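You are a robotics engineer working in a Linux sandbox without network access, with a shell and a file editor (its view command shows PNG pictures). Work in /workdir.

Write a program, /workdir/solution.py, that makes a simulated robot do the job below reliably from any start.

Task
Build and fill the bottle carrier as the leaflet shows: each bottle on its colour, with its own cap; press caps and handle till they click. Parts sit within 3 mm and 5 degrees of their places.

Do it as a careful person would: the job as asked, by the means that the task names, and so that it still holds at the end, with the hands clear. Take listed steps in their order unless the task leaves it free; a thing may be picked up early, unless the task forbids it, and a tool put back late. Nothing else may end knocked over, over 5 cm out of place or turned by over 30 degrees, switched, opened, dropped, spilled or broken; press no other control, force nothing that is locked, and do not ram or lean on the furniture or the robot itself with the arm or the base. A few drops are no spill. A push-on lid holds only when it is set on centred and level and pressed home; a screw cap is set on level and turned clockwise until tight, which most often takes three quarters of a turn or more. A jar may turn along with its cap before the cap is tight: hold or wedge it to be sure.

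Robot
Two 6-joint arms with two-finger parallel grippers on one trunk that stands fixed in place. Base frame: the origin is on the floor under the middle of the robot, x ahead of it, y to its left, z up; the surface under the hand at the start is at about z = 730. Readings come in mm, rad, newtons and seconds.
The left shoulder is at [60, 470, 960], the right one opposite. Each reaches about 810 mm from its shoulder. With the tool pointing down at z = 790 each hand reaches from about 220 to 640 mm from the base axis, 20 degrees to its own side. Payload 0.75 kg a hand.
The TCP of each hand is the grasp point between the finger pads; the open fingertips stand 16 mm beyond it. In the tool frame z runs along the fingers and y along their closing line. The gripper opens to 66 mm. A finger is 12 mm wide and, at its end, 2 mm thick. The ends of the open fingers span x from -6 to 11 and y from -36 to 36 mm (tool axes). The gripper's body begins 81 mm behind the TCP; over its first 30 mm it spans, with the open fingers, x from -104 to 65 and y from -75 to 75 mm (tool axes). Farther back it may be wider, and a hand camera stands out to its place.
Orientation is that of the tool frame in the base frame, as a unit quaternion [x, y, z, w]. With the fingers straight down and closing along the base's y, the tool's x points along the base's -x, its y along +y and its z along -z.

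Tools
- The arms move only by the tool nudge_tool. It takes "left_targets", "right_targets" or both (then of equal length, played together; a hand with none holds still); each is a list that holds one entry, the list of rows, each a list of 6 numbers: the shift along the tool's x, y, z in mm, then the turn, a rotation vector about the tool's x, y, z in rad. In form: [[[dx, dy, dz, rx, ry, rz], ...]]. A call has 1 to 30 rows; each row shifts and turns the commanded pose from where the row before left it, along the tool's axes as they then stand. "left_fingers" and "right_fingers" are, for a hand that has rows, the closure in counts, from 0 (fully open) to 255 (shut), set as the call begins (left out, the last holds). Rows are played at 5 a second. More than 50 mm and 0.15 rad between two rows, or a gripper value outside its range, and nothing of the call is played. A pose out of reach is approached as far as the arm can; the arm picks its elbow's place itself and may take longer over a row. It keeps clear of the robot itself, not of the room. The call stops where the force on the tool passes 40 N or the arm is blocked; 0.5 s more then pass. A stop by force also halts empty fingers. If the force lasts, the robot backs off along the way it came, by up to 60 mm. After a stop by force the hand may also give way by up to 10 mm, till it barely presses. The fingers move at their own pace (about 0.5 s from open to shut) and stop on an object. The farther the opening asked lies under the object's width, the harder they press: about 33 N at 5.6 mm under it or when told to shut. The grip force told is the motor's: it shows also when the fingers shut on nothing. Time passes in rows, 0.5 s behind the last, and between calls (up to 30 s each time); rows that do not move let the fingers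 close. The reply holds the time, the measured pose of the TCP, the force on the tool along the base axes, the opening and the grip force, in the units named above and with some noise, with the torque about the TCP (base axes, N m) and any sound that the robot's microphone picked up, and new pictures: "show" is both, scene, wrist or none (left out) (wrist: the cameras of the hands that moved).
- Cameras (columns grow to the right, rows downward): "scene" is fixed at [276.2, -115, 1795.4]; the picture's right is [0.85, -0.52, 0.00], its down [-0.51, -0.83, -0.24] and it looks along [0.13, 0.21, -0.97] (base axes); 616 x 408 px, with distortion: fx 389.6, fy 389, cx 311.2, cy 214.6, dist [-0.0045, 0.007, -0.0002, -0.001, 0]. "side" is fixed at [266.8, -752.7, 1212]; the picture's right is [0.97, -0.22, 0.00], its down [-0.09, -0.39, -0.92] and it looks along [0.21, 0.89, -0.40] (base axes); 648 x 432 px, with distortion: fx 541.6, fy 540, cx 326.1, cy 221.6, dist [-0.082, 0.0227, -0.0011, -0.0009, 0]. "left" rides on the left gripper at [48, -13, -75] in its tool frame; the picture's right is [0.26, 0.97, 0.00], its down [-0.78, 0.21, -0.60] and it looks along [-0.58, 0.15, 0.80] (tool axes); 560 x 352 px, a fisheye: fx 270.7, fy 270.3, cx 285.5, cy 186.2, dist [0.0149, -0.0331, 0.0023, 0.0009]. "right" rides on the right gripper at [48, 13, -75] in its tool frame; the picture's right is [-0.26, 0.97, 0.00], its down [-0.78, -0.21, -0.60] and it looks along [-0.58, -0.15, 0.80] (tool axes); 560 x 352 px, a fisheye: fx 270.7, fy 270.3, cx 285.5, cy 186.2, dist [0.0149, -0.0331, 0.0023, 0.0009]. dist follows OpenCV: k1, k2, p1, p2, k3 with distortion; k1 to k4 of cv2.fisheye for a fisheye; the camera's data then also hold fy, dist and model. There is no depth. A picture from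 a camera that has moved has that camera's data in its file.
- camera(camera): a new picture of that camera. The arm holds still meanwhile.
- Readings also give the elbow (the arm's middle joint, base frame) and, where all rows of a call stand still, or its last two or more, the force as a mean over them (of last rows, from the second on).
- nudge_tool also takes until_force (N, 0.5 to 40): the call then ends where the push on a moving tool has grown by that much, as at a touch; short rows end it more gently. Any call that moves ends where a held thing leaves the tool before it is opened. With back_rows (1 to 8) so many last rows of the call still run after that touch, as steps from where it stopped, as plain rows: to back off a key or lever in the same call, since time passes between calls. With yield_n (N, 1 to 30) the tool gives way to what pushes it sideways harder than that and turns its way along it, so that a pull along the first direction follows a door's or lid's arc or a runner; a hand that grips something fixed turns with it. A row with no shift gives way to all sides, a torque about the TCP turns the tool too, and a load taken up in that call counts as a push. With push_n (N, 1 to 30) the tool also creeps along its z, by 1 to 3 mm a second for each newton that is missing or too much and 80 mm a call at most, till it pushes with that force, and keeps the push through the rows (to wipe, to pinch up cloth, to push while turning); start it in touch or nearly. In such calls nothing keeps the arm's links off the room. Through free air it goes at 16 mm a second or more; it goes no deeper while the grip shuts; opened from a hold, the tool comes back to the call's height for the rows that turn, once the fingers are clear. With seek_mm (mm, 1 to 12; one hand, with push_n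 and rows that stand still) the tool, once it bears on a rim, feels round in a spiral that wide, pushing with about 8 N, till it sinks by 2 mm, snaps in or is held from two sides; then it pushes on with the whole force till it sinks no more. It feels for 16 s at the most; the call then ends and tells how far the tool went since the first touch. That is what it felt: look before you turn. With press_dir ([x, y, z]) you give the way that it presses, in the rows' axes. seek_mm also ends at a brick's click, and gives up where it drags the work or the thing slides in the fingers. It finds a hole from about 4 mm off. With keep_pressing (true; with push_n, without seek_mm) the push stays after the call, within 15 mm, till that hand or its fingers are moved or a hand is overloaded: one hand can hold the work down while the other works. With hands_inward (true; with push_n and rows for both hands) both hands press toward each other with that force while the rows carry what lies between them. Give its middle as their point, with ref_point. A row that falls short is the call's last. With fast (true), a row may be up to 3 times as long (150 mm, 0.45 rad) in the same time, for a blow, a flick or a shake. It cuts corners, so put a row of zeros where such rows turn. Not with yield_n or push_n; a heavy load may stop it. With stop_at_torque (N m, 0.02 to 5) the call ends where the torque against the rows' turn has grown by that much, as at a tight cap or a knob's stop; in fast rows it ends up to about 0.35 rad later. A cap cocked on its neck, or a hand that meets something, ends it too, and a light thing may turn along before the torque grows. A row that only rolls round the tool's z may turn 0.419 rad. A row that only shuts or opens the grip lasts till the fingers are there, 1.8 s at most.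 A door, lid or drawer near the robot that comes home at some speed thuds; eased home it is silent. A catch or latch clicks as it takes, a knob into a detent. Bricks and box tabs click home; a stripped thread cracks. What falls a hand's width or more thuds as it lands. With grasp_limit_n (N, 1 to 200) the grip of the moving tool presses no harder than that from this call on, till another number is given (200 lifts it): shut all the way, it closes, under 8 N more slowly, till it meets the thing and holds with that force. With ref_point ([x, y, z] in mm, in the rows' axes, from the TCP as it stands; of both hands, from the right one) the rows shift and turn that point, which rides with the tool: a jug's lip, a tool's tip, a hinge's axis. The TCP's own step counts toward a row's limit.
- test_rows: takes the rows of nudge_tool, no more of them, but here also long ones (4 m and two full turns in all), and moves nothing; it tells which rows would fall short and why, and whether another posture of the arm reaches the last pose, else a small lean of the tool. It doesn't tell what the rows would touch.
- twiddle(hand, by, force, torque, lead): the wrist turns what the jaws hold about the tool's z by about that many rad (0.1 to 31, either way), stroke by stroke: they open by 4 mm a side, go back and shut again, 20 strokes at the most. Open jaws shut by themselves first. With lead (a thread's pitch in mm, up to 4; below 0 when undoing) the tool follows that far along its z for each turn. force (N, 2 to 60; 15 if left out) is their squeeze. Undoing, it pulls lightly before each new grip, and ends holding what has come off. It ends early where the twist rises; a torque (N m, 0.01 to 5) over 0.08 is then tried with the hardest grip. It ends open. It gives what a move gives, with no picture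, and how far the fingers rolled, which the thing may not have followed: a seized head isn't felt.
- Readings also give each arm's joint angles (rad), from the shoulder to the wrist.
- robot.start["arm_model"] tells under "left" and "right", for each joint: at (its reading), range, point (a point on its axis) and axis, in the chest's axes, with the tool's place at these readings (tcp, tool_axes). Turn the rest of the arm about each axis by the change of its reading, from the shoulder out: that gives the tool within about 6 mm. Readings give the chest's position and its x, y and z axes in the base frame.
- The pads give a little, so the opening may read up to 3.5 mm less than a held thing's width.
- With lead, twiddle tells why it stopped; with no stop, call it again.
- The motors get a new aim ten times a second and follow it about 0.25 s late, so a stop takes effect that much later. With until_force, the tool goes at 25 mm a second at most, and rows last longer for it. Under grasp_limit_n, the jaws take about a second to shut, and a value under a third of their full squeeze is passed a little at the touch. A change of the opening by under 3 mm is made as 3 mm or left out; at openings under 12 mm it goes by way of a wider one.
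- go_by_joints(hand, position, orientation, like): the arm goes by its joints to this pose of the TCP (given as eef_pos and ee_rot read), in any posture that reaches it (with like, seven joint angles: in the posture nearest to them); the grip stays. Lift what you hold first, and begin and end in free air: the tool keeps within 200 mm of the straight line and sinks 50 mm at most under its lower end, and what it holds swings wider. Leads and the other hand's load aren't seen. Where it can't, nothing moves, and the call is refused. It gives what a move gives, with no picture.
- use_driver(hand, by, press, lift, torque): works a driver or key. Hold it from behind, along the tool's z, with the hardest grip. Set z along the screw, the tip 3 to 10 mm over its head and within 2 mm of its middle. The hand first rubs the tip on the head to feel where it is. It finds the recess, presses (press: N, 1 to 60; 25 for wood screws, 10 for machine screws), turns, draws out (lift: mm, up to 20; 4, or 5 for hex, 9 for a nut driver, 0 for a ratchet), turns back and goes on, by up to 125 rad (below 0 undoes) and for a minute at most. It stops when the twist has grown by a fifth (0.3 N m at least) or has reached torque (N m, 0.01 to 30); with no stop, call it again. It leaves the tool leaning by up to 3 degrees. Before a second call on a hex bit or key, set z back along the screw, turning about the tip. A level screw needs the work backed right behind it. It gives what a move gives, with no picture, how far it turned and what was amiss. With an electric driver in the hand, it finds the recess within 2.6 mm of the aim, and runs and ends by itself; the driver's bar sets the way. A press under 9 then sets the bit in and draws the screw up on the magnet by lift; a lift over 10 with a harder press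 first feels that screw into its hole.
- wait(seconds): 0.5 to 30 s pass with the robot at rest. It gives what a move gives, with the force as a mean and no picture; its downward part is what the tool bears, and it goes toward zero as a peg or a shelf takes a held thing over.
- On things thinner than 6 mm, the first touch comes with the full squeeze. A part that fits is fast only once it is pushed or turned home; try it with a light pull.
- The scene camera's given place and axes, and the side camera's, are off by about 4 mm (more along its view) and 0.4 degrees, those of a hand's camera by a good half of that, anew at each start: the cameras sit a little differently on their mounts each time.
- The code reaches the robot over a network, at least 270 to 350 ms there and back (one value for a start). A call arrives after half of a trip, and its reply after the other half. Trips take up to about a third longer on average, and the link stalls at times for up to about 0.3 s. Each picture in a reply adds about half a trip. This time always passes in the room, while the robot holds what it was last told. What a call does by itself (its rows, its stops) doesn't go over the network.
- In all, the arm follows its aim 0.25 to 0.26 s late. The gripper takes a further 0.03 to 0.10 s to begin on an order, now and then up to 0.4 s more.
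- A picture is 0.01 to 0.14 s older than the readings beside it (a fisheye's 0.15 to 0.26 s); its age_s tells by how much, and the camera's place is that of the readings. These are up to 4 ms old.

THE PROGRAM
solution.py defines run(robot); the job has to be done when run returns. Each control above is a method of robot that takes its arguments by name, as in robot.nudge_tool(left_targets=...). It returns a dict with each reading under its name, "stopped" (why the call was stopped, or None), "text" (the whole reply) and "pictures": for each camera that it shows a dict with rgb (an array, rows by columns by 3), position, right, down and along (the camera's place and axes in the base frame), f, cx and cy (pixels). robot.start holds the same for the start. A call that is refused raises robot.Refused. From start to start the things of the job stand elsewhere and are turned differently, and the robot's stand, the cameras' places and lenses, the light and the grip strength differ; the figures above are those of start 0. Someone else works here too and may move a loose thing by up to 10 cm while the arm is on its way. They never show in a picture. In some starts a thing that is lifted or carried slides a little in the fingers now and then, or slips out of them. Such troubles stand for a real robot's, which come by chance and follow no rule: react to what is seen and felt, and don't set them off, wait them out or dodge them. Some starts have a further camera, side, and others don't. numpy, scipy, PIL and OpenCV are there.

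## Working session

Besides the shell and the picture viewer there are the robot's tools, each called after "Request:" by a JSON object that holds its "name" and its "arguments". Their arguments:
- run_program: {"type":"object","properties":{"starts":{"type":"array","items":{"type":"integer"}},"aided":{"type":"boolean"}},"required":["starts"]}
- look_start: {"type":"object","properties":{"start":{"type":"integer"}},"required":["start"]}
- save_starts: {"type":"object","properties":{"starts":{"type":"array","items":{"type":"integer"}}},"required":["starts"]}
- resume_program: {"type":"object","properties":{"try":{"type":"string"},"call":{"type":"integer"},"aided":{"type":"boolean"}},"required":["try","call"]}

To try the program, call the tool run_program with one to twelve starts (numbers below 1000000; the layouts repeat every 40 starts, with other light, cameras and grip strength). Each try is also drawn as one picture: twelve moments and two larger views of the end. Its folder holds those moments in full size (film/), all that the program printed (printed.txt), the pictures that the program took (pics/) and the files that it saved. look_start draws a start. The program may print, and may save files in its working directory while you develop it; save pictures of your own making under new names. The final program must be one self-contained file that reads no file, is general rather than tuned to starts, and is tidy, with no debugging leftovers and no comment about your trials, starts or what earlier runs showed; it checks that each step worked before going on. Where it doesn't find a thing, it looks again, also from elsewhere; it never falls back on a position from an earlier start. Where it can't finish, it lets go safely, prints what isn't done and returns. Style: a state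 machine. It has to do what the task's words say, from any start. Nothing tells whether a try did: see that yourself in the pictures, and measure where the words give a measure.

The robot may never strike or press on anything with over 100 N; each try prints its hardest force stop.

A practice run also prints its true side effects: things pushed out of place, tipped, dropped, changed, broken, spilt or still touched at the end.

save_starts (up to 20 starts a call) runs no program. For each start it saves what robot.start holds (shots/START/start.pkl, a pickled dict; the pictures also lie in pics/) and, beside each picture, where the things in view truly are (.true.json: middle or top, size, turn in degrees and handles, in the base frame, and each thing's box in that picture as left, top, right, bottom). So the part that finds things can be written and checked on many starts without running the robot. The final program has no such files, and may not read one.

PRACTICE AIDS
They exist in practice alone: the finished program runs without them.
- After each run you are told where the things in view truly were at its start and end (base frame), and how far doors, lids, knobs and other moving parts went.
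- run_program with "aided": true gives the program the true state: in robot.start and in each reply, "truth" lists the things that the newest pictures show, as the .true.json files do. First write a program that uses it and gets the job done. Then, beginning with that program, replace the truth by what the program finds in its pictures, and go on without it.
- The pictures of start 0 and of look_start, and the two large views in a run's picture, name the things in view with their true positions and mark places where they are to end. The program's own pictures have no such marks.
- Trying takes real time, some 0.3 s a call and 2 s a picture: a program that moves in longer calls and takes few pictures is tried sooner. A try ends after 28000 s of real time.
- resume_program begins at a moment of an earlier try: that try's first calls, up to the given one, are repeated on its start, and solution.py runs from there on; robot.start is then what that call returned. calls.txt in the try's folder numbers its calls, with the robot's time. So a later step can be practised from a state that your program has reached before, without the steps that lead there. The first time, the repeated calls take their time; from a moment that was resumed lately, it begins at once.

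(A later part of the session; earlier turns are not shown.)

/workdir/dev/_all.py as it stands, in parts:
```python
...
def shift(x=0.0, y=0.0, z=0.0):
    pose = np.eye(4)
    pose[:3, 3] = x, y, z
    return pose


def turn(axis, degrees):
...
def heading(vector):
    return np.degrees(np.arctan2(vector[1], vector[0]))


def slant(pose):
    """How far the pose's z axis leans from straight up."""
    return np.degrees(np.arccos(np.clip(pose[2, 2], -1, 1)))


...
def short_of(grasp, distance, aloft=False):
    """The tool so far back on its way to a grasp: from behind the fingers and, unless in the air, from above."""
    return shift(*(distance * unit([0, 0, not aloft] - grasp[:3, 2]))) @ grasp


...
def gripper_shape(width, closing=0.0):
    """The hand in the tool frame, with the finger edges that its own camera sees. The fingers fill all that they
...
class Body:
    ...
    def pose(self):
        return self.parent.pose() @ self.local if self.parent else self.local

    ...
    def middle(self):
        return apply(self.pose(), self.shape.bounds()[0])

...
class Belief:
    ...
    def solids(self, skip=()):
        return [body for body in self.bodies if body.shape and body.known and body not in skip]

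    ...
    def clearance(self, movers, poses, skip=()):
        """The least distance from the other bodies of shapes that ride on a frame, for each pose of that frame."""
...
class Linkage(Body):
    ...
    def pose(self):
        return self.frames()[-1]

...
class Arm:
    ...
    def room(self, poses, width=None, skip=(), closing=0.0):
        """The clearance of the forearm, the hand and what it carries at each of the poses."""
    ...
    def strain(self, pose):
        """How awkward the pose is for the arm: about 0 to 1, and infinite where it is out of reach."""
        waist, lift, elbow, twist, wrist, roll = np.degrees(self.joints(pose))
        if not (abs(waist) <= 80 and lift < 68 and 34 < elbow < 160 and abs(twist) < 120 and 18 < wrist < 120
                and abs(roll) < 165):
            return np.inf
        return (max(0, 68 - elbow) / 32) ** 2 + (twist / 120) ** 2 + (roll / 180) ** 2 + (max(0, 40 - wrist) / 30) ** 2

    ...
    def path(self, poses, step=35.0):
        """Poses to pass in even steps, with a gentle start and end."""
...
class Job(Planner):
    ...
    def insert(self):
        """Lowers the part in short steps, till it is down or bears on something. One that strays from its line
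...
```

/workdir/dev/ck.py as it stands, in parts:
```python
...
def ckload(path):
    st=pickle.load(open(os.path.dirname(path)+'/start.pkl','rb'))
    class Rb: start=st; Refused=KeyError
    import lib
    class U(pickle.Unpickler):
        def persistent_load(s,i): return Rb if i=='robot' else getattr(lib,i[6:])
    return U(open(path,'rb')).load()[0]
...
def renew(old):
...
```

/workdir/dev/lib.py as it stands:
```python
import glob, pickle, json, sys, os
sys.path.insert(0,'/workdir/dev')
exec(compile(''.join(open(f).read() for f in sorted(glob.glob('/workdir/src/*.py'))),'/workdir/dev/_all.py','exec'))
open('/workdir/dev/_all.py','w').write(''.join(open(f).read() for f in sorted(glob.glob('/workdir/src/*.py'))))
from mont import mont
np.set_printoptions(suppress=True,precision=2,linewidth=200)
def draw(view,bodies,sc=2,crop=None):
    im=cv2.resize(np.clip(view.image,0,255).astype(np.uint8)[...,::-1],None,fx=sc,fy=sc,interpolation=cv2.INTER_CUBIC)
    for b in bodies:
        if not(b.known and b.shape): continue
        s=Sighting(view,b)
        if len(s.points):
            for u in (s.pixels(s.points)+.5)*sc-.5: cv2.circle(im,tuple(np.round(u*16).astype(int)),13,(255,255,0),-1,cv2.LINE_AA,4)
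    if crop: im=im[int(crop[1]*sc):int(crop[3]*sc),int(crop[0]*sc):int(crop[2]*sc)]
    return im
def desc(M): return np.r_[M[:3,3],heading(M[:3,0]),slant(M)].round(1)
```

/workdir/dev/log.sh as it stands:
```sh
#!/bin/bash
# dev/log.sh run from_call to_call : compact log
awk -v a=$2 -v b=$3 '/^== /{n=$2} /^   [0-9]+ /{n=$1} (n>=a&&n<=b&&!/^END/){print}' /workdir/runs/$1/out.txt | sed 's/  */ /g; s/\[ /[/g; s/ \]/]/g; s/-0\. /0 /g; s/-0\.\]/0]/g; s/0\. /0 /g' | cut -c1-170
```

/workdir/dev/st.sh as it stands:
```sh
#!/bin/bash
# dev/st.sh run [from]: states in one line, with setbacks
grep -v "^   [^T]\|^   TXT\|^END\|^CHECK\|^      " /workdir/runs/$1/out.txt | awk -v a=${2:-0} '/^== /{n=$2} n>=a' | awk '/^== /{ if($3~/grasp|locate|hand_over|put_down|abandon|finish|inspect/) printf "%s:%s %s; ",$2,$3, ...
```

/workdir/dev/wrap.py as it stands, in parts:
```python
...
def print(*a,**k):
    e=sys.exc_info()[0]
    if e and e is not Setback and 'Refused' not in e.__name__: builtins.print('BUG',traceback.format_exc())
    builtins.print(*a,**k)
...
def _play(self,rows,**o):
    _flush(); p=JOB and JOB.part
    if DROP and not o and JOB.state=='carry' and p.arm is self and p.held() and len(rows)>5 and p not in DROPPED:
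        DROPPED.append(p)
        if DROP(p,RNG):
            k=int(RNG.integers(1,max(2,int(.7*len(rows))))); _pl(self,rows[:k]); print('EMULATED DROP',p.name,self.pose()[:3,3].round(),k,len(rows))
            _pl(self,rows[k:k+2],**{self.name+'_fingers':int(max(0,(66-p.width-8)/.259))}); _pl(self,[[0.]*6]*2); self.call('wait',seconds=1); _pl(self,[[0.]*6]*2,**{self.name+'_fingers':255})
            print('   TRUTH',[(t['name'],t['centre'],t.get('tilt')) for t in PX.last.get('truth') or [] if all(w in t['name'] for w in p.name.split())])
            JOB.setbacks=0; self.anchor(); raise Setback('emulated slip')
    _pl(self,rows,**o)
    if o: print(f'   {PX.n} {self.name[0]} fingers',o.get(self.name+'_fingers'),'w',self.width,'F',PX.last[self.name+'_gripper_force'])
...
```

Request:
{"name": "run_program", "arguments": {"starts": [1,4,8,23,25,28,29,31,33,34,37,38], "aided": true}}

```text
start 1: the program ran to its end; ended at 1904 s after 970 calls; force stops 0; side effects: none; picture: runs/036_start1/film.png
truly, at the start (base frame, mm): plywood carrier base middle [578.0, 63.0, 755.0], turned 5.0 degrees; long divider middle [584.0, -193.0, 766.0], turned -96.0 degrees; short divider middle [533.0, -143.0, 766.0], turned -96.0 degrees; short divider middle [479.0, -138.0, 766.0], turned -96.0 degrees; picnic name plate middle [491.0, -262.0, 765.0], turned -96.0 degrees; red juice bottle middle [575.0, 375.0, 789.0], turned -90.0 degrees; orange juice bottle middle [652.0, 451.0, 789.0], turned -90.0 degrees; yellow juice bottle middle [575.0, 299.0, 789.0], turned -90.0 degrees; green juice bottle middle [652.0, 299.0, 789.0], turned -90.0 degrees; blue juice bottle middle [575.0, 451.0, 789.0], turned -90.0 degrees; purple juice bottle middle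 [652.0, 375.0, 789.0], turned -90.0 degrees; red juice cap middle [497.0, 299.0, 744.0], turned 107.0 degrees; orange juice cap middle [377.0, 278.0, 738.0], turned 72.0 degrees; yellow juice cap middle [517.0, 463.0, 744.0], turned 97.0 degrees; green juice cap middle [465.0, 463.0, 744.0], turned -90.0 degrees; blue juice cap middle [513.0, 357.0, 744.0], turned -90.0 degrees
truly, at the end (base frame, mm): plywood carrier base middle [314.0, 30.0, 755.0], turned 88.0 degrees; long divider middle [310.0, 30.0, 767.0], turned -92.0 degrees; short divider middle [309.0, -2.0, 767.0], turned 178.0 degrees; short divider middle [310.0, 62.0, 767.0], turned 178.0 degrees; picnic name plate middle [384.0, 28.0, 771.0], turned 88.0 degrees; red juice bottle middle [275.0, -33.0, 790.0], turned -121.0 degrees; orange juice bottle middle [277.0, 32.0, 790.0], turned -151.0 degrees; yellow juice bottle middle [278.0, 96.0, 790.0], turned -121.0 degrees; green juice bottle middle [341.0, -34.0, 790.0], turned -151.0 degrees; blue juice bottle middle [344.0, 30.0, 790.0], turned -136.0 degrees; purple juice bottle middle [344.0, 95.0, 790.0], turned 138.0 degrees; red juice cap middle [275.0, -33.0, 842.0], turned 46.0 degrees; orange juice cap middle [277.0, 32.0, 842.0], turned 75.0 degrees; yellow juice cap middle [278.0, 96.0, 842.0], turned 144.0 degrees; green juice cap middle [341.0, -34.0, 842.0], turned 134.0 degrees; blue juice cap middle [344.0, 30.0, 842.0], turned -136.0 degrees

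start 4: the program ran to its end; ended at 1838 s after 861 calls; force stops 0; side effects: none; picture: runs/036_start4/film.png
truly, at the start (base frame, mm): plywood carrier base middle [562.0, 120.0, 755.0], turned -86.0 degrees; long divider middle [571.0, -178.0, 766.0], turned -89.0 degrees; short divider middle [516.0, -134.0, 766.0], turned -89.0 degrees; short divider middle [461.0, -135.0, 766.0], turned -89.0 degrees; picnic name plate middle [487.0, -257.0, 765.0], turned -89.0 degrees; red juice bottle middle [583.0, 388.0, 789.0], turned -88.0 degrees; orange juice bottle middle [657.0, 467.0, 789.0], turned -88.0 degrees; yellow juice bottle middle [586.0, 312.0, 789.0], turned -88.0 degrees; green juice bottle middle [663.0, 315.0, 789.0], turned -88.0 degrees; blue juice bottle middle [580.0, 463.0, 789.0], turned -88.0 degrees; purple juice bottle middle [660.0, 391.0, 789.0], turned -88.0 degrees; red juice cap middle [525.0, 297.0, 744.0], turned -88.0 degrees; orange juice cap middle [407.0, 212.0, 738.0], turned -137.0 degrees; yellow juice cap middle [519.0, 437.0, 744.0], turned -88.0 degrees; green juice cap middle [469.0, 471.0, 744.0], turned -88.0 degrees; blue juice cap middle [522.0, 367.0, 744.0], turned -88.0 degrees
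truly, at the end (base frame, mm): plywood carrier base middle [302.0, 31.0, 755.0], turned -89.0 degrees; long divider middle [306.0, 32.0, 767.0], turned -89.0 degrees; short divider middle [305.0, 64.0, 767.0], turned -179.0 degrees; short divider middle [307.0, 0.0, 767.0], turned -179.0 degrees; picnic name plate middle [232.0, 30.0, 771.0], turned -89.0 degrees; red juice bottle middle [339.0, 96.0, 790.0], turned -117.0 degrees; orange juice bottle middle [339.0, 34.0, 790.0], turned -162.0 degrees; yellow juice bottle middle [341.0, -30.0, 790.0], turned -132.0 degrees; green juice bottle middle [273.0, 95.0, 790.0], turned -132.0 degrees; blue juice bottle middle [274.0, 31.0, 790.0], turned -133.0 degrees; purple juice bottle middle [274.0, -32.0, 790.0], turned -162.0 degrees; red juice cap middle [339.0, 96.0, 842.0], turned -73.0 degrees; orange juice cap middle [339.0, 34.0, 842.0], turned -153.0 degrees; yellow juice cap middle [341.0, -30.0, 842.0], turned -117.0 degrees; green juice cap middle [273.0, 95.0, 842.0], turned -72.0 degrees; blue juice cap middle [274.0, 31.0, 842.0], turned -132.0 degrees

start 8: the program ran to its end; ended at 1547 s after 802 calls; force stops 0; side effects: none; picture: runs/036_start8/film.png
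truly, at the start (base frame, mm): plywood carrier base middle [470.0, -12.0, 755.0], turned 2.0 degrees; long divider middle [575.0, -298.0, 766.0], turned -96.0 degrees; short divider middle [525.0, -248.0, 766.0], turned -96.0 degrees; short divider middle [470.0, -242.0, 766.0], turned -96.0 degrees; picnic name plate middle [482.0, -367.0, 765.0], turned -96.0 degrees; red juice bottle middle [575.0, 275.0, 789.0], turned -90.0 degrees; orange juice bottle middle [652.0, 351.0, 789.0], turned -90.0 degrees; yellow juice bottle middle [575.0, 199.0, 789.0], turned -90.0 degrees; green juice bottle middle [652.0, 199.0, 789.0], turned -90.0 degrees; blue juice bottle middle [575.0, 351.0, 789.0], turned -90.0 degrees; purple juice bottle middle [652.0, 275.0, 789.0], turned -90.0 degrees; red juice cap middle [513.0, 187.0, 744.0], turned -90.0 degrees; orange juice cap middle [465.0, 223.0, 744.0], turned -90.0 degrees; yellow juice cap middle [426.0, 413.0, 738.0], turned -10.0 degrees; green juice cap middle [465.0, 363.0, 744.0], turned -90.0 degrees; blue juice cap middle [513.0, 257.0, 744.0], turned -90.0 degrees
truly, at the end (base frame, mm): plywood carrier base middle [300.0, -15.0, 755.0], turned -86.0 degrees; long divider middle [304.0, -15.0, 767.0], turned -86.0 degrees; short divider middle [302.0, 17.0, 767.0], turned -177.0 degrees; short divider middle [306.0, -48.0, 767.0], turned -176.0 degrees; picnic name plate middle [230.0, -19.0, 771.0], turned -86.0 degrees; red juice bottle middle [333.0, 51.0, 790.0], turned -101.0 degrees; orange juice bottle middle [336.0, -13.0, 790.0], turned -146.0 degrees; yellow juice bottle middle [340.0, -78.0, 790.0], turned 169.0 degrees; green juice bottle middle [266.0, 46.0, 790.0], turned -132.0 degrees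; blue juice bottle middle [271.0, -16.0, 790.0], turned -116.0 degrees; purple juice bottle middle [274.0, -81.0, 790.0], turned -161.0 degrees; red juice cap middle [333.0, 51.0, 842.0], turned -70.0 degrees; orange juice cap middle [336.0, -13.0, 842.0], turned -131.0 degrees; yellow juice cap middle [340.0, -78.0, 842.0], turned 8.0 degrees; green juice cap middle [266.0, 46.0, 842.0], turned -88.0 degrees; blue juice cap middle [271.0, -16.0, 842.0], turned -131.0 degrees

start 23: the program ran to its end; ended at 1448 s after 769 calls; force stops 0; side effects: none; picture: runs/036_start23/film.png
truly, at the start (base frame, mm): plywood carrier base middle [497.0, 48.0, 755.0], turned -159.0 degrees; long divider middle [535.0, -244.0, 766.0], turned -97.0 degrees; short divider middle [486.0, -192.0, 766.0], turned -97.0 degrees; short divider middle [431.0, -186.0, 766.0], turned -97.0 degrees; picnic name plate middle [441.0, -311.0, 765.0], turned -97.0 degrees; red juice bottle middle [525.0, 325.0, 789.0], turned -90.0 degrees; orange juice bottle middle [602.0, 401.0, 789.0], turned -90.0 degrees; yellow juice bottle middle [525.0, 249.0, 789.0], turned -90.0 degrees; green juice bottle middle [602.0, 249.0, 789.0], turned -90.0 degrees; blue juice bottle middle [525.0, 401.0, 789.0], turned -90.0 degrees; purple juice bottle middle [602.0, 325.0, 789.0], turned -90.0 degrees; red juice cap middle [463.0, 237.0, 744.0], turned -90.0 degrees; orange juice cap middle [306.0, 311.0, 738.0], turned 7.0 degrees; yellow juice cap middle [428.0, 401.0, 744.0], turned 22.0 degrees; green juice cap middle [382.0, 475.0, 738.0], turned 100.0 degrees; blue juice cap middle [463.0, 307.0, 744.0], turned -90.0 degrees
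truly, at the end (base frame, mm): plywood carrier base middle [307.0, 22.0, 755.0], turned -92.0 degrees; long divider middle [312.0, 22.0, 767.0], turned -92.0 degrees; short divider middle [313.0, 54.0, 767.0], turned 178.0 degrees; short divider middle [310.0, -11.0, 767.0], turned 178.0 degrees; picnic name plate middle [236.0, 25.0, 771.0], turned -92.0 degrees; red juice bottle middle [347.0, 84.0, 790.0], turned -121.0 degrees; orange juice bottle middle [347.0, 21.0, 790.0], turned -152.0 degrees; yellow juice bottle middle [343.0, -44.0, 790.0], turned -91.0 degrees; green juice bottle middle [281.0, 85.0, 790.0], turned -137.0 degrees; blue juice bottle middle [278.0, 24.0, 790.0], turned -121.0 degrees; purple juice bottle middle [276.0, -41.0, 790.0], turned -152.0 degrees; red juice cap middle [347.0, 84.0, 842.0], turned -61.0 degrees; orange juice cap middle [347.0, 21.0, 842.0], turned -25.0 degrees; yellow juice cap middle [343.0, -44.0, 842.0], turned -85.0 degrees; green juice cap middle [281.0, 85.0, 842.0], turned 68.0 degrees; blue juice cap middle [278.0, 24.0, 842.0], turned -136.0 degrees

start 25: the program ran to its end; ended at 1499 s after 785 calls; force stops 0; side effects: none; picture: runs/036_start25/film.png
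truly, at the start (base frame, mm): plywood carrier base middle [486.0, -3.0, 755.0], turned 160.0 degrees; long divider middle [532.0, -268.0, 766.0], turned -90.0 degrees; short divider middle [477.0, -223.0, 766.0], turned -90.0 degrees; short divider middle [422.0, -222.0, 766.0], turned -90.0 degrees; picnic name plate middle [446.0, -345.0, 765.0], turned -90.0 degrees; red juice bottle middle [525.0, 275.0, 789.0], turned -90.0 degrees; orange juice bottle middle [602.0, 351.0, 789.0], turned -90.0 degrees; yellow juice bottle middle [525.0, 199.0, 789.0], turned -90.0 degrees; green juice bottle middle [602.0, 199.0, 789.0], turned -90.0 degrees; blue juice bottle middle [525.0, 351.0, 789.0], turned -90.0 degrees; purple juice bottle middle [602.0, 275.0, 789.0], turned -90.0 degrees; red juice cap middle [463.0, 187.0, 744.0], turned -90.0 degrees; orange juice cap middle [405.0, 195.0, 744.0], turned -157.0 degrees; yellow juice cap middle [463.0, 327.0, 744.0], turned -90.0 degrees; green juice cap middle [415.0, 363.0, 744.0], turned -90.0 degrees; blue juice cap middle [463.0, 257.0, 744.0], turned -90.0 degrees
truly, at the end (base frame, mm): plywood carrier base middle [319.0, 25.0, 755.0], turned 96.0 degrees; long divider middle [314.0, 25.0, 767.0], turned -84.0 degrees; short divider middle [318.0, -8.0, 767.0], turned -173.0 degrees; short divider middle [310.0, 56.0, 767.0], turned -174.0 degrees; picnic name plate middle [389.0, 32.0, 771.0], turned 95.0 degrees; red juice bottle middle [289.0, -44.0, 790.0], turned -99.0 degrees; orange juice bottle middle [281.0, 21.0, 790.0], turned -128.0 degrees; yellow juice bottle middle [275.0, 84.0, 790.0], turned -99.0 degrees; green juice bottle middle [354.0, -34.0, 790.0], turned -99.0 degrees; blue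 juice bottle middle [347.0, 28.0, 790.0], turned -115.0 degrees; purple juice bottle middle [341.0, 92.0, 790.0], turned -129.0 degrees; red juice cap middle [289.0, -44.0, 842.0], turned -69.0 degrees; orange juice cap middle [281.0, 21.0, 842.0], turned 150.0 degrees; yellow juice cap middle [275.0, 84.0, 842.0], turned -130.0 degrees; green juice cap middle [354.0, -34.0, 842.0], turned 171.0 degrees; blue juice cap middle [347.0, 28.0, 842.0], turned -113.0 degrees

start 28: the program ran to its end; ended at 1843 s after 909 calls; force stops 0; side effects: none; picture: runs/036_start28/film.png
truly, at the start (base frame, mm): plywood carrier base middle [514.0, -5.0, 755.0], turned 7.0 degrees; long divider middle [588.0, -283.0, 766.0], turned -93.0 degrees; short divider middle [535.0, -236.0, 766.0], turned -93.0 degrees; short divider middle [480.0, -233.0, 766.0], turned -93.0 degrees; picnic name plate middle [499.0, -357.0, 765.0], turned -93.0 degrees; red juice bottle middle [575.0, 275.0, 789.0], turned -90.0 degrees; orange juice bottle middle [652.0, 351.0, 789.0], turned -90.0 degrees; yellow juice bottle middle [565.0, 189.0, 789.0], turned -61.0 degrees; green juice bottle middle [652.0, 199.0, 789.0], turned -90.0 degrees; blue juice bottle middle [575.0, 351.0, 789.0], turned -90.0 degrees; purple juice bottle middle [652.0, 275.0, 789.0], turned -90.0 degrees; red juice cap middle [498.0, 190.0, 744.0], turned -1.0 degrees; orange juice cap middle [374.0, 147.0, 738.0], turned -106.0 degrees; yellow juice cap middle [497.0, 429.0, 739.0], turned -90.0 degrees; green juice cap middle [495.0, 335.0, 744.0], turned 8.0 degrees; blue juice cap middle [513.0, 257.0, 744.0], turned -90.0 degrees
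truly, at the end (base frame, mm): plywood carrier base middle [318.0, 5.0, 755.0], turned 88.0 degrees; long divider middle [313.0, 6.0, 767.0], turned -92.0 degrees; short divider middle [313.0, -26.0, 767.0], turned 178.0 degrees; short divider middle [314.0, 38.0, 767.0], turned 178.0 degrees; picnic name plate middle [388.0, 3.0, 771.0], turned 88.0 degrees; red juice bottle middle [279.0, -56.0, 790.0], turned -152.0 degrees; orange juice bottle middle [280.0, 6.0, 790.0], turned -137.0 degrees; yellow juice bottle middle [284.0, 71.0, 790.0], turned -79.0 degrees; green juice bottle middle [346.0, -60.0, 790.0], turned -137.0 degrees; blue juice bottle middle [348.0, 3.0, 790.0], turned -176.0 degrees; purple juice bottle middle [348.0, 69.0, 790.0], turned 135.0 degrees; red juice cap middle [279.0, -56.0, 842.0], turned 15.0 degrees; orange juice cap middle [280.0, 6.0, 842.0], turned -93.0 degrees; yellow juice cap middle [284.0, 71.0, 842.0], turned -2.0 degrees; green juice cap middle [346.0, -60.0, 842.0], turned -68.0 degrees; blue juice cap middle [348.0, 3.0, 842.0], turned -122.0 degrees

start 29: the program ran to its end; ended at 553 s after 226 calls; force stops 0; side effects: none; picture: runs/036_start29/film.png
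truly, at the start (base frame, mm): plywood carrier base middle [558.0, 5.0, 755.0], turned -162.0 degrees; long divider middle [569.0, -284.0, 766.0], turned -92.0 degrees; short divider middle [516.0, -237.0, 766.0], turned -92.0 degrees; short divider middle [461.0, -235.0, 766.0], turned -92.0 degrees; picnic name plate middle [481.0, -359.0, 765.0], turned -92.0 degrees; red juice bottle middle [580.0, 275.0, 789.0], turned -91.0 degrees; orange juice bottle middle [659.0, 349.0, 789.0], turned -91.0 degrees; yellow juice bottle middle [579.0, 199.0, 789.0], turned -91.0 degrees; green juice bottle middle [656.0, 197.0, 789.0], turned -91.0 degrees; blue juice bottle middle [582.0, 351.0, 789.0], turned -91.0 degrees; purple juice bottle middle [657.0, 273.0, 789.0], turned -91.0 degrees; red juice cap middle [516.0, 188.0, 744.0], turned -91.0 degrees; orange juice cap middle [328.0, 202.0, 738.0], turned -177.0 degrees; yellow juice cap middle [520.0, 328.0, 744.0], turned -91.0 degrees; green juice cap middle [472.0, 365.0, 744.0], turned -91.0 degrees; blue juice cap middle [518.0, 258.0, 744.0], turned -91.0 degrees
truly, at the end (base frame, mm): plywood carrier base middle [303.0, 24.0, 755.0], turned -91.0 degrees; long divider middle [307.0, 25.0, 767.0], turned -91.0 degrees; short divider middle [307.0, 56.0, 767.0], turned 179.0 degrees; short divider middle [307.0, -8.0, 767.0], turned 179.0 degrees; picnic name plate middle [424.0, -16.0, 732.0], turned -58.0 degrees; red juice bottle middle [580.0, 275.0, 789.0], turned -91.0 degrees; orange juice bottle middle [659.0, 349.0, 789.0], turned -91.0 degrees; yellow juice bottle middle [579.0, 199.0, 789.0], turned -91.0 degrees; green juice bottle middle [656.0, 197.0, 789.0], turned -91.0 degrees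; blue juice bottle middle [582.0, 351.0, 789.0], turned -91.0 degrees; purple juice bottle middle [657.0, 273.0, 789.0], turned -91.0 degrees; red juice cap middle [516.0, 188.0, 744.0], turned -91.0 degrees; orange juice cap middle [328.0, 202.0, 738.0], turned -177.0 degrees; yellow juice cap middle [520.0, 328.0, 744.0], turned -91.0 degrees; green juice cap middle [472.0, 365.0, 744.0], turned -91.0 degrees; blue juice cap middle [518.0, 258.0, 744.0], turned -91.0 degrees

start 31: the program ran to its end; ended at 2871 s after 1101 calls; force stops 0; side effects: none; picture: runs/036_start31/film.png
truly, at the start (base frame, mm): plywood carrier base middle [512.0, 22.0, 755.0], turned 171.0 degrees; long divider middle [521.0, -285.0, 766.0], turned -91.0 degrees; short divider middle [466.0, -239.0, 766.0], turned -91.0 degrees; short divider middle [411.0, -238.0, 766.0], turned -91.0 degrees; picnic name plate middle [434.0, -362.0, 765.0], turned -91.0 degrees; red juice bottle middle [545.0, 294.0, 789.0], turned -88.0 degrees; orange juice bottle middle [620.0, 373.0, 789.0], turned -88.0 degrees; yellow juice bottle middle [548.0, 218.0, 789.0], turned -88.0 degrees; green juice bottle middle [625.0, 221.0, 789.0], turned -88.0 degrees; blue juice bottle middle [543.0, 370.0, 789.0], turned -88.0 degrees; purple juice bottle middle [622.0, 297.0, 789.0], turned -88.0 degrees; red juice cap middle [487.0, 204.0, 744.0], turned -88.0 degrees; orange juice cap middle [300.0, 151.0, 738.0], turned -34.0 degrees; yellow juice cap middle [482.0, 344.0, 744.0], turned -88.0 degrees; green juice cap middle [423.0, 354.0, 744.0], turned -171.0 degrees; blue juice cap middle [484.0, 274.0, 744.0], turned -88.0 degrees
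truly, at the end (base frame, mm): plywood carrier base middle [316.0, -6.0, 755.0], turned 93.0 degrees; long divider middle [311.0, -6.0, 767.0], turned -87.0 degrees; short divider middle [313.0, -39.0, 767.0], turned -177.0 degrees; short divider middle [309.0, 26.0, 767.0], turned -177.0 degrees; picnic name plate middle [386.0, -2.0, 771.0], turned 93.0 degrees; red juice bottle middle [282.0, -72.0, 790.0], turned -145.0 degrees; orange juice bottle middle [279.0, -8.0, 790.0], turned -130.0 degrees; yellow juice bottle middle [274.0, 58.0, 790.0], turned 100.0 degrees; green juice bottle middle [348.0, -68.0, 790.0], turned -136.0 degrees; blue juice bottle middle [345.0, -5.0, 790.0], turned -113.0 degrees; purple juice bottle middle [340.0, 61.0, 790.0], turned 140.0 degrees; red juice cap middle [282.0, -72.0, 842.0], turned -130.0 degrees; orange juice cap middle [279.0, -8.0, 842.0], turned -33.0 degrees; yellow juice cap middle [274.0, 58.0, 842.0], turned -130.0 degrees; green juice cap middle [348.0, -68.0, 842.0], turned -57.0 degrees; blue juice cap middle [345.0, -5.0, 842.0], turned -113.0 degrees

start 33: the program ran to its end; ended at 1619 s after 851 calls; force stops 0; side effects: none; picture: runs/036_start33/film.png
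truly, at the start (base frame, mm): plywood carrier base middle [523.0, -1.0, 755.0], turned -22.0 degrees; long divider middle [574.0, -273.0, 766.0], turned -84.0 degrees; short divider middle [515.0, -235.0, 766.0], turned -84.0 degrees; short divider middle [460.0, -241.0, 766.0], turned -84.0 degrees; picnic name plate middle [499.0, -360.0, 765.0], turned -84.0 degrees; red juice bottle middle [575.0, 275.0, 789.0], turned -90.0 degrees; orange juice bottle middle [652.0, 351.0, 789.0], turned -90.0 degrees; yellow juice bottle middle [575.0, 199.0, 789.0], turned -90.0 degrees; green juice bottle middle [652.0, 199.0, 789.0], turned -90.0 degrees; blue juice bottle middle [575.0, 351.0, 789.0], turned -90.0 degrees; purple juice bottle middle [652.0, 275.0, 789.0], turned -90.0 degrees; red juice cap middle [513.0, 187.0, 744.0], turned -90.0 degrees; orange juice cap middle [335.0, 229.0, 738.0], turned 44.0 degrees; yellow juice cap middle [513.0, 327.0, 744.0], turned -90.0 degrees; green juice cap middle [437.0, 415.0, 738.0], turned -78.0 degrees; blue juice cap middle [513.0, 257.0, 744.0], turned -90.0 degrees
truly, at the end (base frame, mm): plywood carrier base middle [307.0, 19.0, 755.0], turned -88.0 degrees; long divider middle [312.0, 19.0, 767.0], turned -88.0 degrees; short divider middle [310.0, 51.0, 767.0], turned -178.0 degrees; short divider middle [312.0, -13.0, 767.0], turned -178.0 degrees; picnic name plate middle [237.0, 15.0, 771.0], turned 92.0 degrees; red juice bottle middle [343.0, 83.0, 790.0], turned -117.0 degrees; orange juice bottle middle [344.0, 19.0, 790.0], turned -147.0 degrees; yellow juice bottle middle [348.0, -44.0, 790.0], turned -87.0 degrees; green juice bottle middle [277.0, 81.0, 790.0], turned -132.0 degrees;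 blue juice bottle middle [278.0, 18.0, 790.0], turned -117.0 degrees; purple juice bottle middle [280.0, -46.0, 790.0], turned -162.0 degrees; red juice cap middle [343.0, 83.0, 842.0], turned -72.0 degrees; orange juice cap middle [344.0, 19.0, 842.0], turned 32.0 degrees; yellow juice cap middle [348.0, -44.0, 842.0], turned -88.0 degrees; green juice cap middle [277.0, 81.0, 842.0], turned -74.0 degrees; blue juice cap middle [278.0, 18.0, 842.0], turned -111.0 degrees

start 34: the program ran to its end; ended at 1885 s after 894 calls; force stops 0; side effects: none; picture: runs/036_start34/film.png
truly, at the start (base frame, mm): plywood carrier base middle [532.0, 96.0, 755.0], turned -99.0 degrees; long divider middle [580.0, -185.0, 766.0], turned -90.0 degrees; short divider middle [525.0, -140.0, 766.0], turned -90.0 degrees; short divider middle [470.0, -140.0, 766.0], turned -90.0 degrees; picnic name plate middle [495.0, -263.0, 765.0], turned -90.0 degrees; red juice bottle middle [575.0, 375.0, 789.0], turned -90.0 degrees; orange juice bottle middle [652.0, 451.0, 789.0], turned -90.0 degrees; yellow juice bottle middle [575.0, 299.0, 789.0], turned -90.0 degrees; green juice bottle middle [652.0, 299.0, 789.0], turned -90.0 degrees; blue juice bottle middle [575.0, 451.0, 789.0], turned -90.0 degrees; purple juice bottle middle [652.0, 375.0, 789.0], turned -90.0 degrees; red juice cap middle [513.0, 287.0, 744.0], turned -90.0 degrees; orange juice cap middle [341.0, 256.0, 738.0], turned 160.0 degrees; yellow juice cap middle [513.0, 427.0, 744.0], turned -90.0 degrees; green juice cap middle [465.0, 463.0, 744.0], turned -90.0 degrees; blue juice cap middle [513.0, 357.0, 744.0], turned -90.0 degrees
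truly, at the end (base frame, mm): plywood carrier base middle [312.0, 26.0, 755.0], turned -88.0 degrees; long divider middle [316.0, 26.0, 767.0], turned -88.0 degrees; short divider middle [315.0, 58.0, 767.0], turned -178.0 degrees; short divider middle [317.0, -6.0, 767.0], turned -178.0 degrees; picnic name plate middle [242.0, 24.0, 771.0], turned -88.0 degrees; red juice bottle middle [346.0, 91.0, 790.0], turned -65.0 degrees; orange juice bottle middle [350.0, 26.0, 790.0], turned -148.0 degrees; yellow juice bottle middle [353.0, -35.0, 790.0], turned -132.0 degrees; green juice bottle middle [281.0, 89.0, 790.0], turned -133.0 degrees; blue juice bottle middle [282.0, 23.0, 790.0], turned -132.0 degrees; purple juice bottle middle [286.0, -40.0, 790.0], turned -141.0 degrees; red juice cap middle [346.0, 91.0, 842.0], turned -89.0 degrees; orange juice cap middle [350.0, 26.0, 842.0], turned 132.0 degrees; yellow juice cap middle [353.0, -35.0, 842.0], turned -179.0 degrees; green juice cap middle [281.0, 89.0, 842.0], turned -160.0 degrees; blue juice cap middle [282.0, 23.0, 842.0], turned -133.0 degrees

start 37: the program ran to its end; ended at 1216 s after 691 calls; force stops 0; side effects: none; picture: runs/036_start37/film.png
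truly, at the start (base frame, mm): plywood carrier base middle [489.0, 30.0, 755.0], turned -13.0 degrees; long divider middle [570.0, -258.0, 766.0], turned -87.0 degrees; short divider middle [512.0, -217.0, 766.0], turned -87.0 degrees; short divider middle [457.0, -220.0, 766.0], turned -87.0 degrees; picnic name plate middle [490.0, -341.0, 765.0], turned -87.0 degrees; red juice bottle middle [586.0, 288.0, 789.0], turned -93.0 degrees; orange juice bottle middle [667.0, 360.0, 789.0], turned -93.0 degrees; yellow juice bottle middle [582.0, 212.0, 789.0], turned -93.0 degrees; green juice bottle middle [659.0, 208.0, 789.0], turned -93.0 degrees; blue juice bottle middle [590.0, 364.0, 789.0], turned -93.0 degrees; purple juice bottle middle [663.0, 284.0, 789.0], turned -93.0 degrees; red juice cap middle [520.0, 203.0, 744.0], turned -93.0 degrees; orange juice cap middle [364.0, 186.0, 738.0], turned -144.0 degrees; yellow juice cap middle [527.0, 343.0, 744.0], turned -93.0 degrees; green juice cap middle [469.0, 364.0, 744.0], turned -72.0 degrees; blue juice cap middle [524.0, 273.0, 744.0], turned -93.0 degrees
truly, at the end (base frame, mm): plywood carrier base middle [307.0, 23.0, 755.0], turned -89.0 degrees; long divider middle [311.0, 23.0, 767.0], turned -89.0 degrees; short divider middle [311.0, 55.0, 767.0], turned -179.0 degrees; short divider middle [311.0, -10.0, 767.0], turned -179.0 degrees; picnic name plate middle [235.0, 21.0, 771.0], turned -89.0 degrees; red juice bottle middle [342.0, 88.0, 790.0], turned -121.0 degrees; orange juice bottle middle [344.0, 24.0, 790.0], turned -122.0 degrees; yellow juice bottle middle [345.0, -40.0, 790.0], turned -122.0 degrees; green juice bottle middle [277.0, 85.0, 790.0], turned -122.0 degrees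; blue juice bottle middle [277.0, 21.0, 790.0], turned -121.0 degrees; purple juice bottle middle [277.0, -43.0, 790.0], turned -137.0 degrees; red juice cap middle [342.0, 88.0, 842.0], turned -47.0 degrees; orange juice cap middle [344.0, 24.0, 842.0], turned -158.0 degrees; yellow juice cap middle [345.0, -40.0, 842.0], turned 178.0 degrees; green juice cap middle [277.0, 85.0, 842.0], turned -116.0 degrees; blue juice cap middle [277.0, 21.0, 842.0], turned -137.0 degrees

start 38: the program ran to its end; ended at 646 s after 240 calls; force stops 0; side effects: none; picture: runs/036_start38/film.png
truly, at the start (base frame, mm): plywood carrier base middle [422.0, -4.0, 755.0], turned -140.0 degrees; long divider middle [530.0, -285.0, 766.0], turned -90.0 degrees; short divider middle [475.0, -240.0, 766.0], turned -90.0 degrees; short divider middle [420.0, -240.0, 766.0], turned -90.0 degrees; picnic name plate middle [445.0, -363.0, 765.0], turned -90.0 degrees; red juice bottle middle [525.0, 275.0, 789.0], turned -90.0 degrees; orange juice bottle middle [602.0, 351.0, 789.0], turned -90.0 degrees; yellow juice bottle middle [525.0, 199.0, 789.0], turned -90.0 degrees; green juice bottle middle [602.0, 199.0, 789.0], turned -90.0 degrees; blue juice bottle middle [525.0, 351.0, 789.0], turned -90.0 degrees; purple juice bottle middle [602.0, 275.0, 789.0], turned -90.0 degrees; red juice cap middle [437.0, 226.0, 744.0], turned 165.0 degrees; orange juice cap middle [264.0, 263.0, 738.0], turned 93.0 degrees; yellow juice cap middle [463.0, 327.0, 744.0], turned -90.0 degrees; green juice cap middle [415.0, 363.0, 744.0], turned -90.0 degrees; blue juice cap middle [402.0, 303.0, 744.0], turned -130.0 degrees
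truly, at the end (base frame, mm): plywood carrier base middle [301.0, 23.0, 755.0], turned -92.0 degrees; long divider middle [305.0, 23.0, 767.0], turned -92.0 degrees; short divider middle [519.0, -76.0, 732.0], turned -63.0 degrees; short divider middle [304.0, -10.0, 767.0], turned 178.0 degrees; picnic name plate middle [445.0, -363.0, 765.0], turned -90.0 degrees; red juice bottle middle [525.0, 275.0, 789.0], turned -90.0 degrees; orange juice bottle middle [602.0, 351.0, 789.0], turned -90.0 degrees; yellow juice bottle middle [525.0, 199.0, 789.0], turned -90.0 degrees; green juice bottle middle [602.0, 199.0, 789.0], turned -90.0 degrees; blue juice bottle middle [525.0, 351.0, 789.0], turned -90.0 degrees; purple juice bottle middle [602.0, 275.0, 789.0], turned -90.0 degrees; red juice cap middle [437.0, 226.0, 744.0], turned 165.0 degrees; orange juice cap middle [264.0, 263.0, 738.0], turned 93.0 degrees; yellow juice cap middle [463.0, 327.0, 744.0], turned -90.0 degrees; green juice cap middle [415.0, 363.0, 744.0], turned -90.0 degrees; blue juice cap middle [402.0, 303.0, 744.0], turned -130.0 degrees
```

```bash
cd /workdir; for s in 1 4 8 23 25 28 29 31 33 34 37 38; do echo "--- $s snaps=$(grep -o 'snap' runs/036_start$s/out.txt | wc -l) bug=$(grep -c BUG runs/036_start$s/out.txt)"; dev/st.sh 036_start$s | sed -E 's/[0-9]+:grasp [a-z]+; //g; s/<carry: emulated slip> //g; s/EMULATED DROP/DROP/g; s/\[[^]]*\] [0-9]+ [0-9]+>/>/g' | cut -c1-1100; done
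```

```text
--- 1 snaps=7 bug=0
<DROP red cap > < TRUTH []> 408:locate red; <grasp: the red cap is not as it was seen> 421:locate red; 437:hand_over red; <DROP orange cap > < TRUTH [('orange juice cap', [335.0, 236.0, 738.0], 180)]> 551:locate ora; <grasp: the orange cap is not as it was seen> 578:locate ora; 597:hand_over ora; 829:inspect pur; <DROP handle > < TRUTH []> 855:locate han; 870:inspect han; 897:inspect pur; 913:hand_over han; 962:inspect han; 969:finish han; <The carrier is built and filled.> 
--- 4 snaps=6 bug=0
<DROP red cap > < TRUTH [('red juice cap', [502.0, 240.0, 738.0], 0)]> 390:locate red; 653:inspect gre; <DROP handle > < TRUTH []> 677:locate han; 704:inspect han; <grasp: the handle is not as it was seen> 717:locate han; 725:inspect han; <grasp: the fingers missed the handle> 740:locate han; 766:inspect han; <grasp: the fingers missed the handle> 781:locate han; 789:inspect han; <grasp: the handle is not as it was seen> 802:locate han; 806:inspect han; <grasp: the fingers missed the handle> 822:locate han; 826:inspect han; <grasp: the handle is not as it was seen> 839:locate han; 855:inspect han; 860:abandon han; 860:finish han; <Not done: handle> 
--- 8 snaps=7 bug=0
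<DROP short divider > < TRUTH [('short divider', [302.0, 17.0, 767.0], 0), ('short divider', [396.0, -160.0, 760.0], 0)]> 150:locate sho; <DROP red cap > < TRUTH [('red juice cap', [510.0, 180.0, 744.0], 0)]> 417:locate red; 685:inspect gre; <DROP handle > < TRUTH []> 709:locate han; 724:inspect han; 741:hand_over han; 794:inspect han; 801:finish han; <The carrier is built and filled.> 
--- 23 snaps=7 bug=0
<grasp: the yellow cap is not as it was seen> 457:locate yel; <DROP blue cap > < TRUTH [('blue juice cap', [465.0, 307.0, 744.0], 0)]> 569:locate blu; 660:inspect pur; <DROP handle > < TRUTH []> 684:locate han; 699:inspect han; 714:hand_over han; 761:inspect han; 768:finish han; <The carrier is built and filled.> 
--- 25 snaps=7 bug=0
636:inspect ora; <DROP handle > < TRUTH []> 659:locate han; 678:inspect han; 693:put_down han; <put_down: the right arm was stopped: stopped in row 22 (right hand): the held thing left the tool; the commanded pose is now the m> 696:locate han; 705:inspect han; 721:hand_over han; 777:inspect han; 784:finish han; <The carrier is built and filled.> 
--- 28 snaps=7 bug=0
<DROP blue bottle > < TRUTH [('blue juice bottle', [491.0, 184.0, 764.0], 98)]> 390:locate blu; 421:hand_over blu; <DROP yellow cap > < TRUTH []> 564:locate yel; <grasp: the yellow cap is not as it was seen> 574:locate yel; 594:hand_over yel; 791:inspect pur; <DROP handle > < TRUTH []> 814:locate han; 829:inspect han; 844:hand_over han; 901:inspect han; 908:finish han; <The carrier is built and filled.> 
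--- 29 snaps=0 bug=0
<DROP name plate > < TRUTH [('picnic name plate', [424.0, -16.0, 732.0], 90)]> 178:locate nam; <choose: there is no room to take the name plate> 194:locate nam; <choose: there is no room to take the name plate> 199:locate nam; <choose: there is no room to take the name plate> 204:locate nam; <choose: there is no room to take the name plate> 209:locate nam; <choose: there is no room to take the name plate> 214:locate nam; <choose: there is no room to take the name plate> 219:locate nam; 224:abandon nam; 224:finish nam; <Not done: name plate, red bottle, orange bottle, yellow bottle, green bottle, blue bottle, purple bottle, red cap, orange cap, yel> 
--- 31 snaps=6 bug=0
<DROP yellow bottle > < TRUTH [('yellow juice bottle', [604.0, 270.0, 761.0], 90)]> 322:locate yel; <grasp: the yellow bottle is not as it was seen> 379:locate yel; <grasp: the yellow bottle is not as it was seen> 390:locate yel; <grasp: the yellow bottle is not as it was seen> 400:locate yel; 411:hand_over yel; <DROP orange cap > < TRUTH [('orange juice cap', [306.0, 136.0, 738.0], 0)]> 542:locate ora; 748:inspect pur; <DROP handle > < TRUTH []> 772:locate han; 779:inspect han; <release: the handle is not where it was left> 815:locate han; 826:inspect han; <grasp: the green bottle is not as it was seen> 839:locate gre; 878:inspect blu; <grasp: the handle is not as it was seen> 891:locate han; 926:inspect han; <grasp: the fingers missed the handle> 948:locate han; 977:inspect han; <choose: there is no room to take the handle> 982:locate han; <choose: there is no room to take the handle> 1040:locate han; <grasp: the fingers missed the handle> 1074:locate han; 1094:inspect han; 1100:abandon han; 1100:finish han; <Not done: handle> 
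--- 33 snaps=7 bug=0
<DROP name plate > < TRUTH [('picnic name plate', [479.0, -310.0, 747.0], 90)]> 176:locate nam; <choose: there is no room to take the name plate> 184:locate nam; 200:hand_over nam; <DROP blue cap > < TRUTH [('blue juice cap', [488.0, 189.0, 744.0], 0)]> 591:locate blu; <DROP purple cap > < TRUTH []> 653:locate pur; 702:inspect pur; <DROP handle > < TRUTH []> 725:locate han; 745:inspect han; 761:put_down han; 766:locate han; 772:inspect han; 789:hand_over han; 841:inspect han; 849:finish han; <The carrier is built and filled.> 
--- 34 snaps=7 bug=0
<DROP purple bottle > < TRUTH [('purple juice bottle', [626.0, 296.0, 789.0], 0)]> 232:locate pur; <DROP red bottle > < TRUTH [('red juice bottle', [488.0, 75.0, 755.0], 90)]> 333:locate red; 359:hand_over red; <DROP yellow cap > < TRUTH []> 518:locate yel; <grasp: the yellow cap is not as it was seen> 531:locate yel; 546:hand_over yel; <DROP green cap > < TRUTH [('green juice cap', [469.0, 444.0, 744.0], 0)]> 619:locate gre; 741:inspect pur; <DROP handle > < TRUTH []> 765:locate han; 780:inspect han; 796:put_down han; <put_down: the right arm was stopped: stopped in row 20 (right hand): the held thing left the tool; the commanded pose is now the m> 799:locate han; 814:inspect han; 831:hand_over han; 884:inspect han; 892:finish han; <The carrier is built and filled.> 
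--- 37 snaps=7 bug=0
629:inspect pur; 682:inspect han; 690:finish han; <The carrier is built and filled.> 
--- 38 snaps=0 bug=0
<DROP short divider > < TRUTH [('short divider', [519.0, -76.0, 732.0], 90), ('short divider', [420.0, -240.0, 766.0], 0)]> 120:locate sho; <choose: there is no room to take the short divider> 207:locate sho; <choose: there is no room to take the short divider> 213:locate sho; <choose: there is no room to take the short divider> 218:locate sho; <choose: there is no room to take the short divider> 223:locate sho; <choose: there is no room to take the short divider> 228:locate sho; <choose: there is no room to take the short divider> 233:locate sho; 238:abandon sho; 238:finish sho; <Not done: short divider, name plate, red bottle, orange bottle, yellow bottle, green bottle, blue bottle, purple bottle, red cap, > 
```

```bash
cd /workdir; cat > /tmp/t22.py <<'E'
import sys; sys.path.insert(0,'/workdir/dev')
from ck import *
np.set_printoptions(suppress=True,precision=1,linewidth=200)
for f in sys.argv[1:]:
    j=renew(ckload(f'/workdir/runs/{f}.pkl')); p=j.part; out=[]
    print(f,p.name,p.middle(),heading(p.pose()[:3,0]),slant(p.pose()),p.pose()[:3,1])
    for arm in j.arms:
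      for hold,width in [*p.picks]:
        for ang in p.turns:
            g=p.pose()@turn('z',ang)@hold; op=min(66,width+p.play)
            st=arm.strain(g),arm.strain(shift(z=40)@g)
            if np.isfinite(max(st)):
                rooms={b.name:j.belief.clearance([(gripper_shape(op,op-width),np.eye(4))],[g],[x for x in j.belief.solids() if x is not b])[0] for b in j.belief.solids((p,*arm.limbs))}
                w=min(rooms,key=rooms.get); way=arm.room([short_of(g,d) for d in (20,40,60,75)],op,(p,*arm.fellow.limbs)).min()
                out.append((rooms[w],w,round(way,1),arm.name,width,g[:3,3],(g[:3,2]*10).round()))
    print(len(out))
    for o in sorted(out,key=lambda o:-o[0])[:5]: print('  ',round(o[0],1),*o[1:])
E
OMP_NUM_THREADS=1 python /tmp/t22.py 036_start29/ck/0194_locate 036_start29/ck/0224_abandon 036_start38/ck/0207_locate 036_start38/ck/0238_abandon; dev/st.sh 036_start38 100 | cut -c1-200; dev/log.sh 036_start38 120 207 | grep -c .
```

```text
036_start29/ck/0194_locate name plate [430.3 -15.8 730.9] 121.50976411014216 90.20690858110619 [0. 0. 1.]
6
   -4.5 carrier 1.4 right 50 [422.2 -20.8 745.6] [ -0.  -0. -10.]
   -6.7 carrier -1.0 right 50 [418.  -23.4 745.6] [ -0.  -0. -10.]
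   -10.0 carrier -3.6 right 50 [418.6 -23.  747. ] [  2.   1. -10.]
   -12.0 short divider -8.5 right 50 [410.9 -27.7 744.6] [ 4.  3. -9.]
   -13.0 carrier -5.9 right 50 [414.5 -25.5 745.7] [  2.   1. -10.]
036_start29/ck/0224_abandon name plate [431.3 -16.7 731.2] 121.62083723395925 90.3500286399471 [0. 0. 1.]
6
   -4.5 carrier 1.6 right 50 [423.2 -21.6 745.9] [ -0.  -0. -10.]
   -6.5 carrier -0.8 right 50 [419.  -24.2 745.9] [ -0.  -0. -10.]
   -10.2 carrier -3.8 right 50 [419.7 -23.8 747.3] [  2.   1. -10.]
   -12.1 short divider -8.2 right 50 [411.9 -28.6 744.9] [ 4.  3. -9.]
   -13.0 carrier -5.9 right 50 [415.5 -26.3 746. ] [  2.   1. -10.]
036_start38/ck/0207_locate short divider [530.9 -79.9 730.7] 116.17606526036592 90.6022047477236 [-0.  0.  1.]
0
036_start38/ck/0238_abandon short divider [531.3 -80.4 730.9] 116.22301716939465 91.06404712219648 [0. 0. 1.]
0
101:grasp sho; <EMULATED DROP short divider [403. -65. 884.] 20 33> < TRUTH [('short divider', [519.0, -76.0, 732.0], 90), ('short divider', [420.0, -240.0, 766.0], 0)]> <carry: emulated slip> 120:loc
611
```

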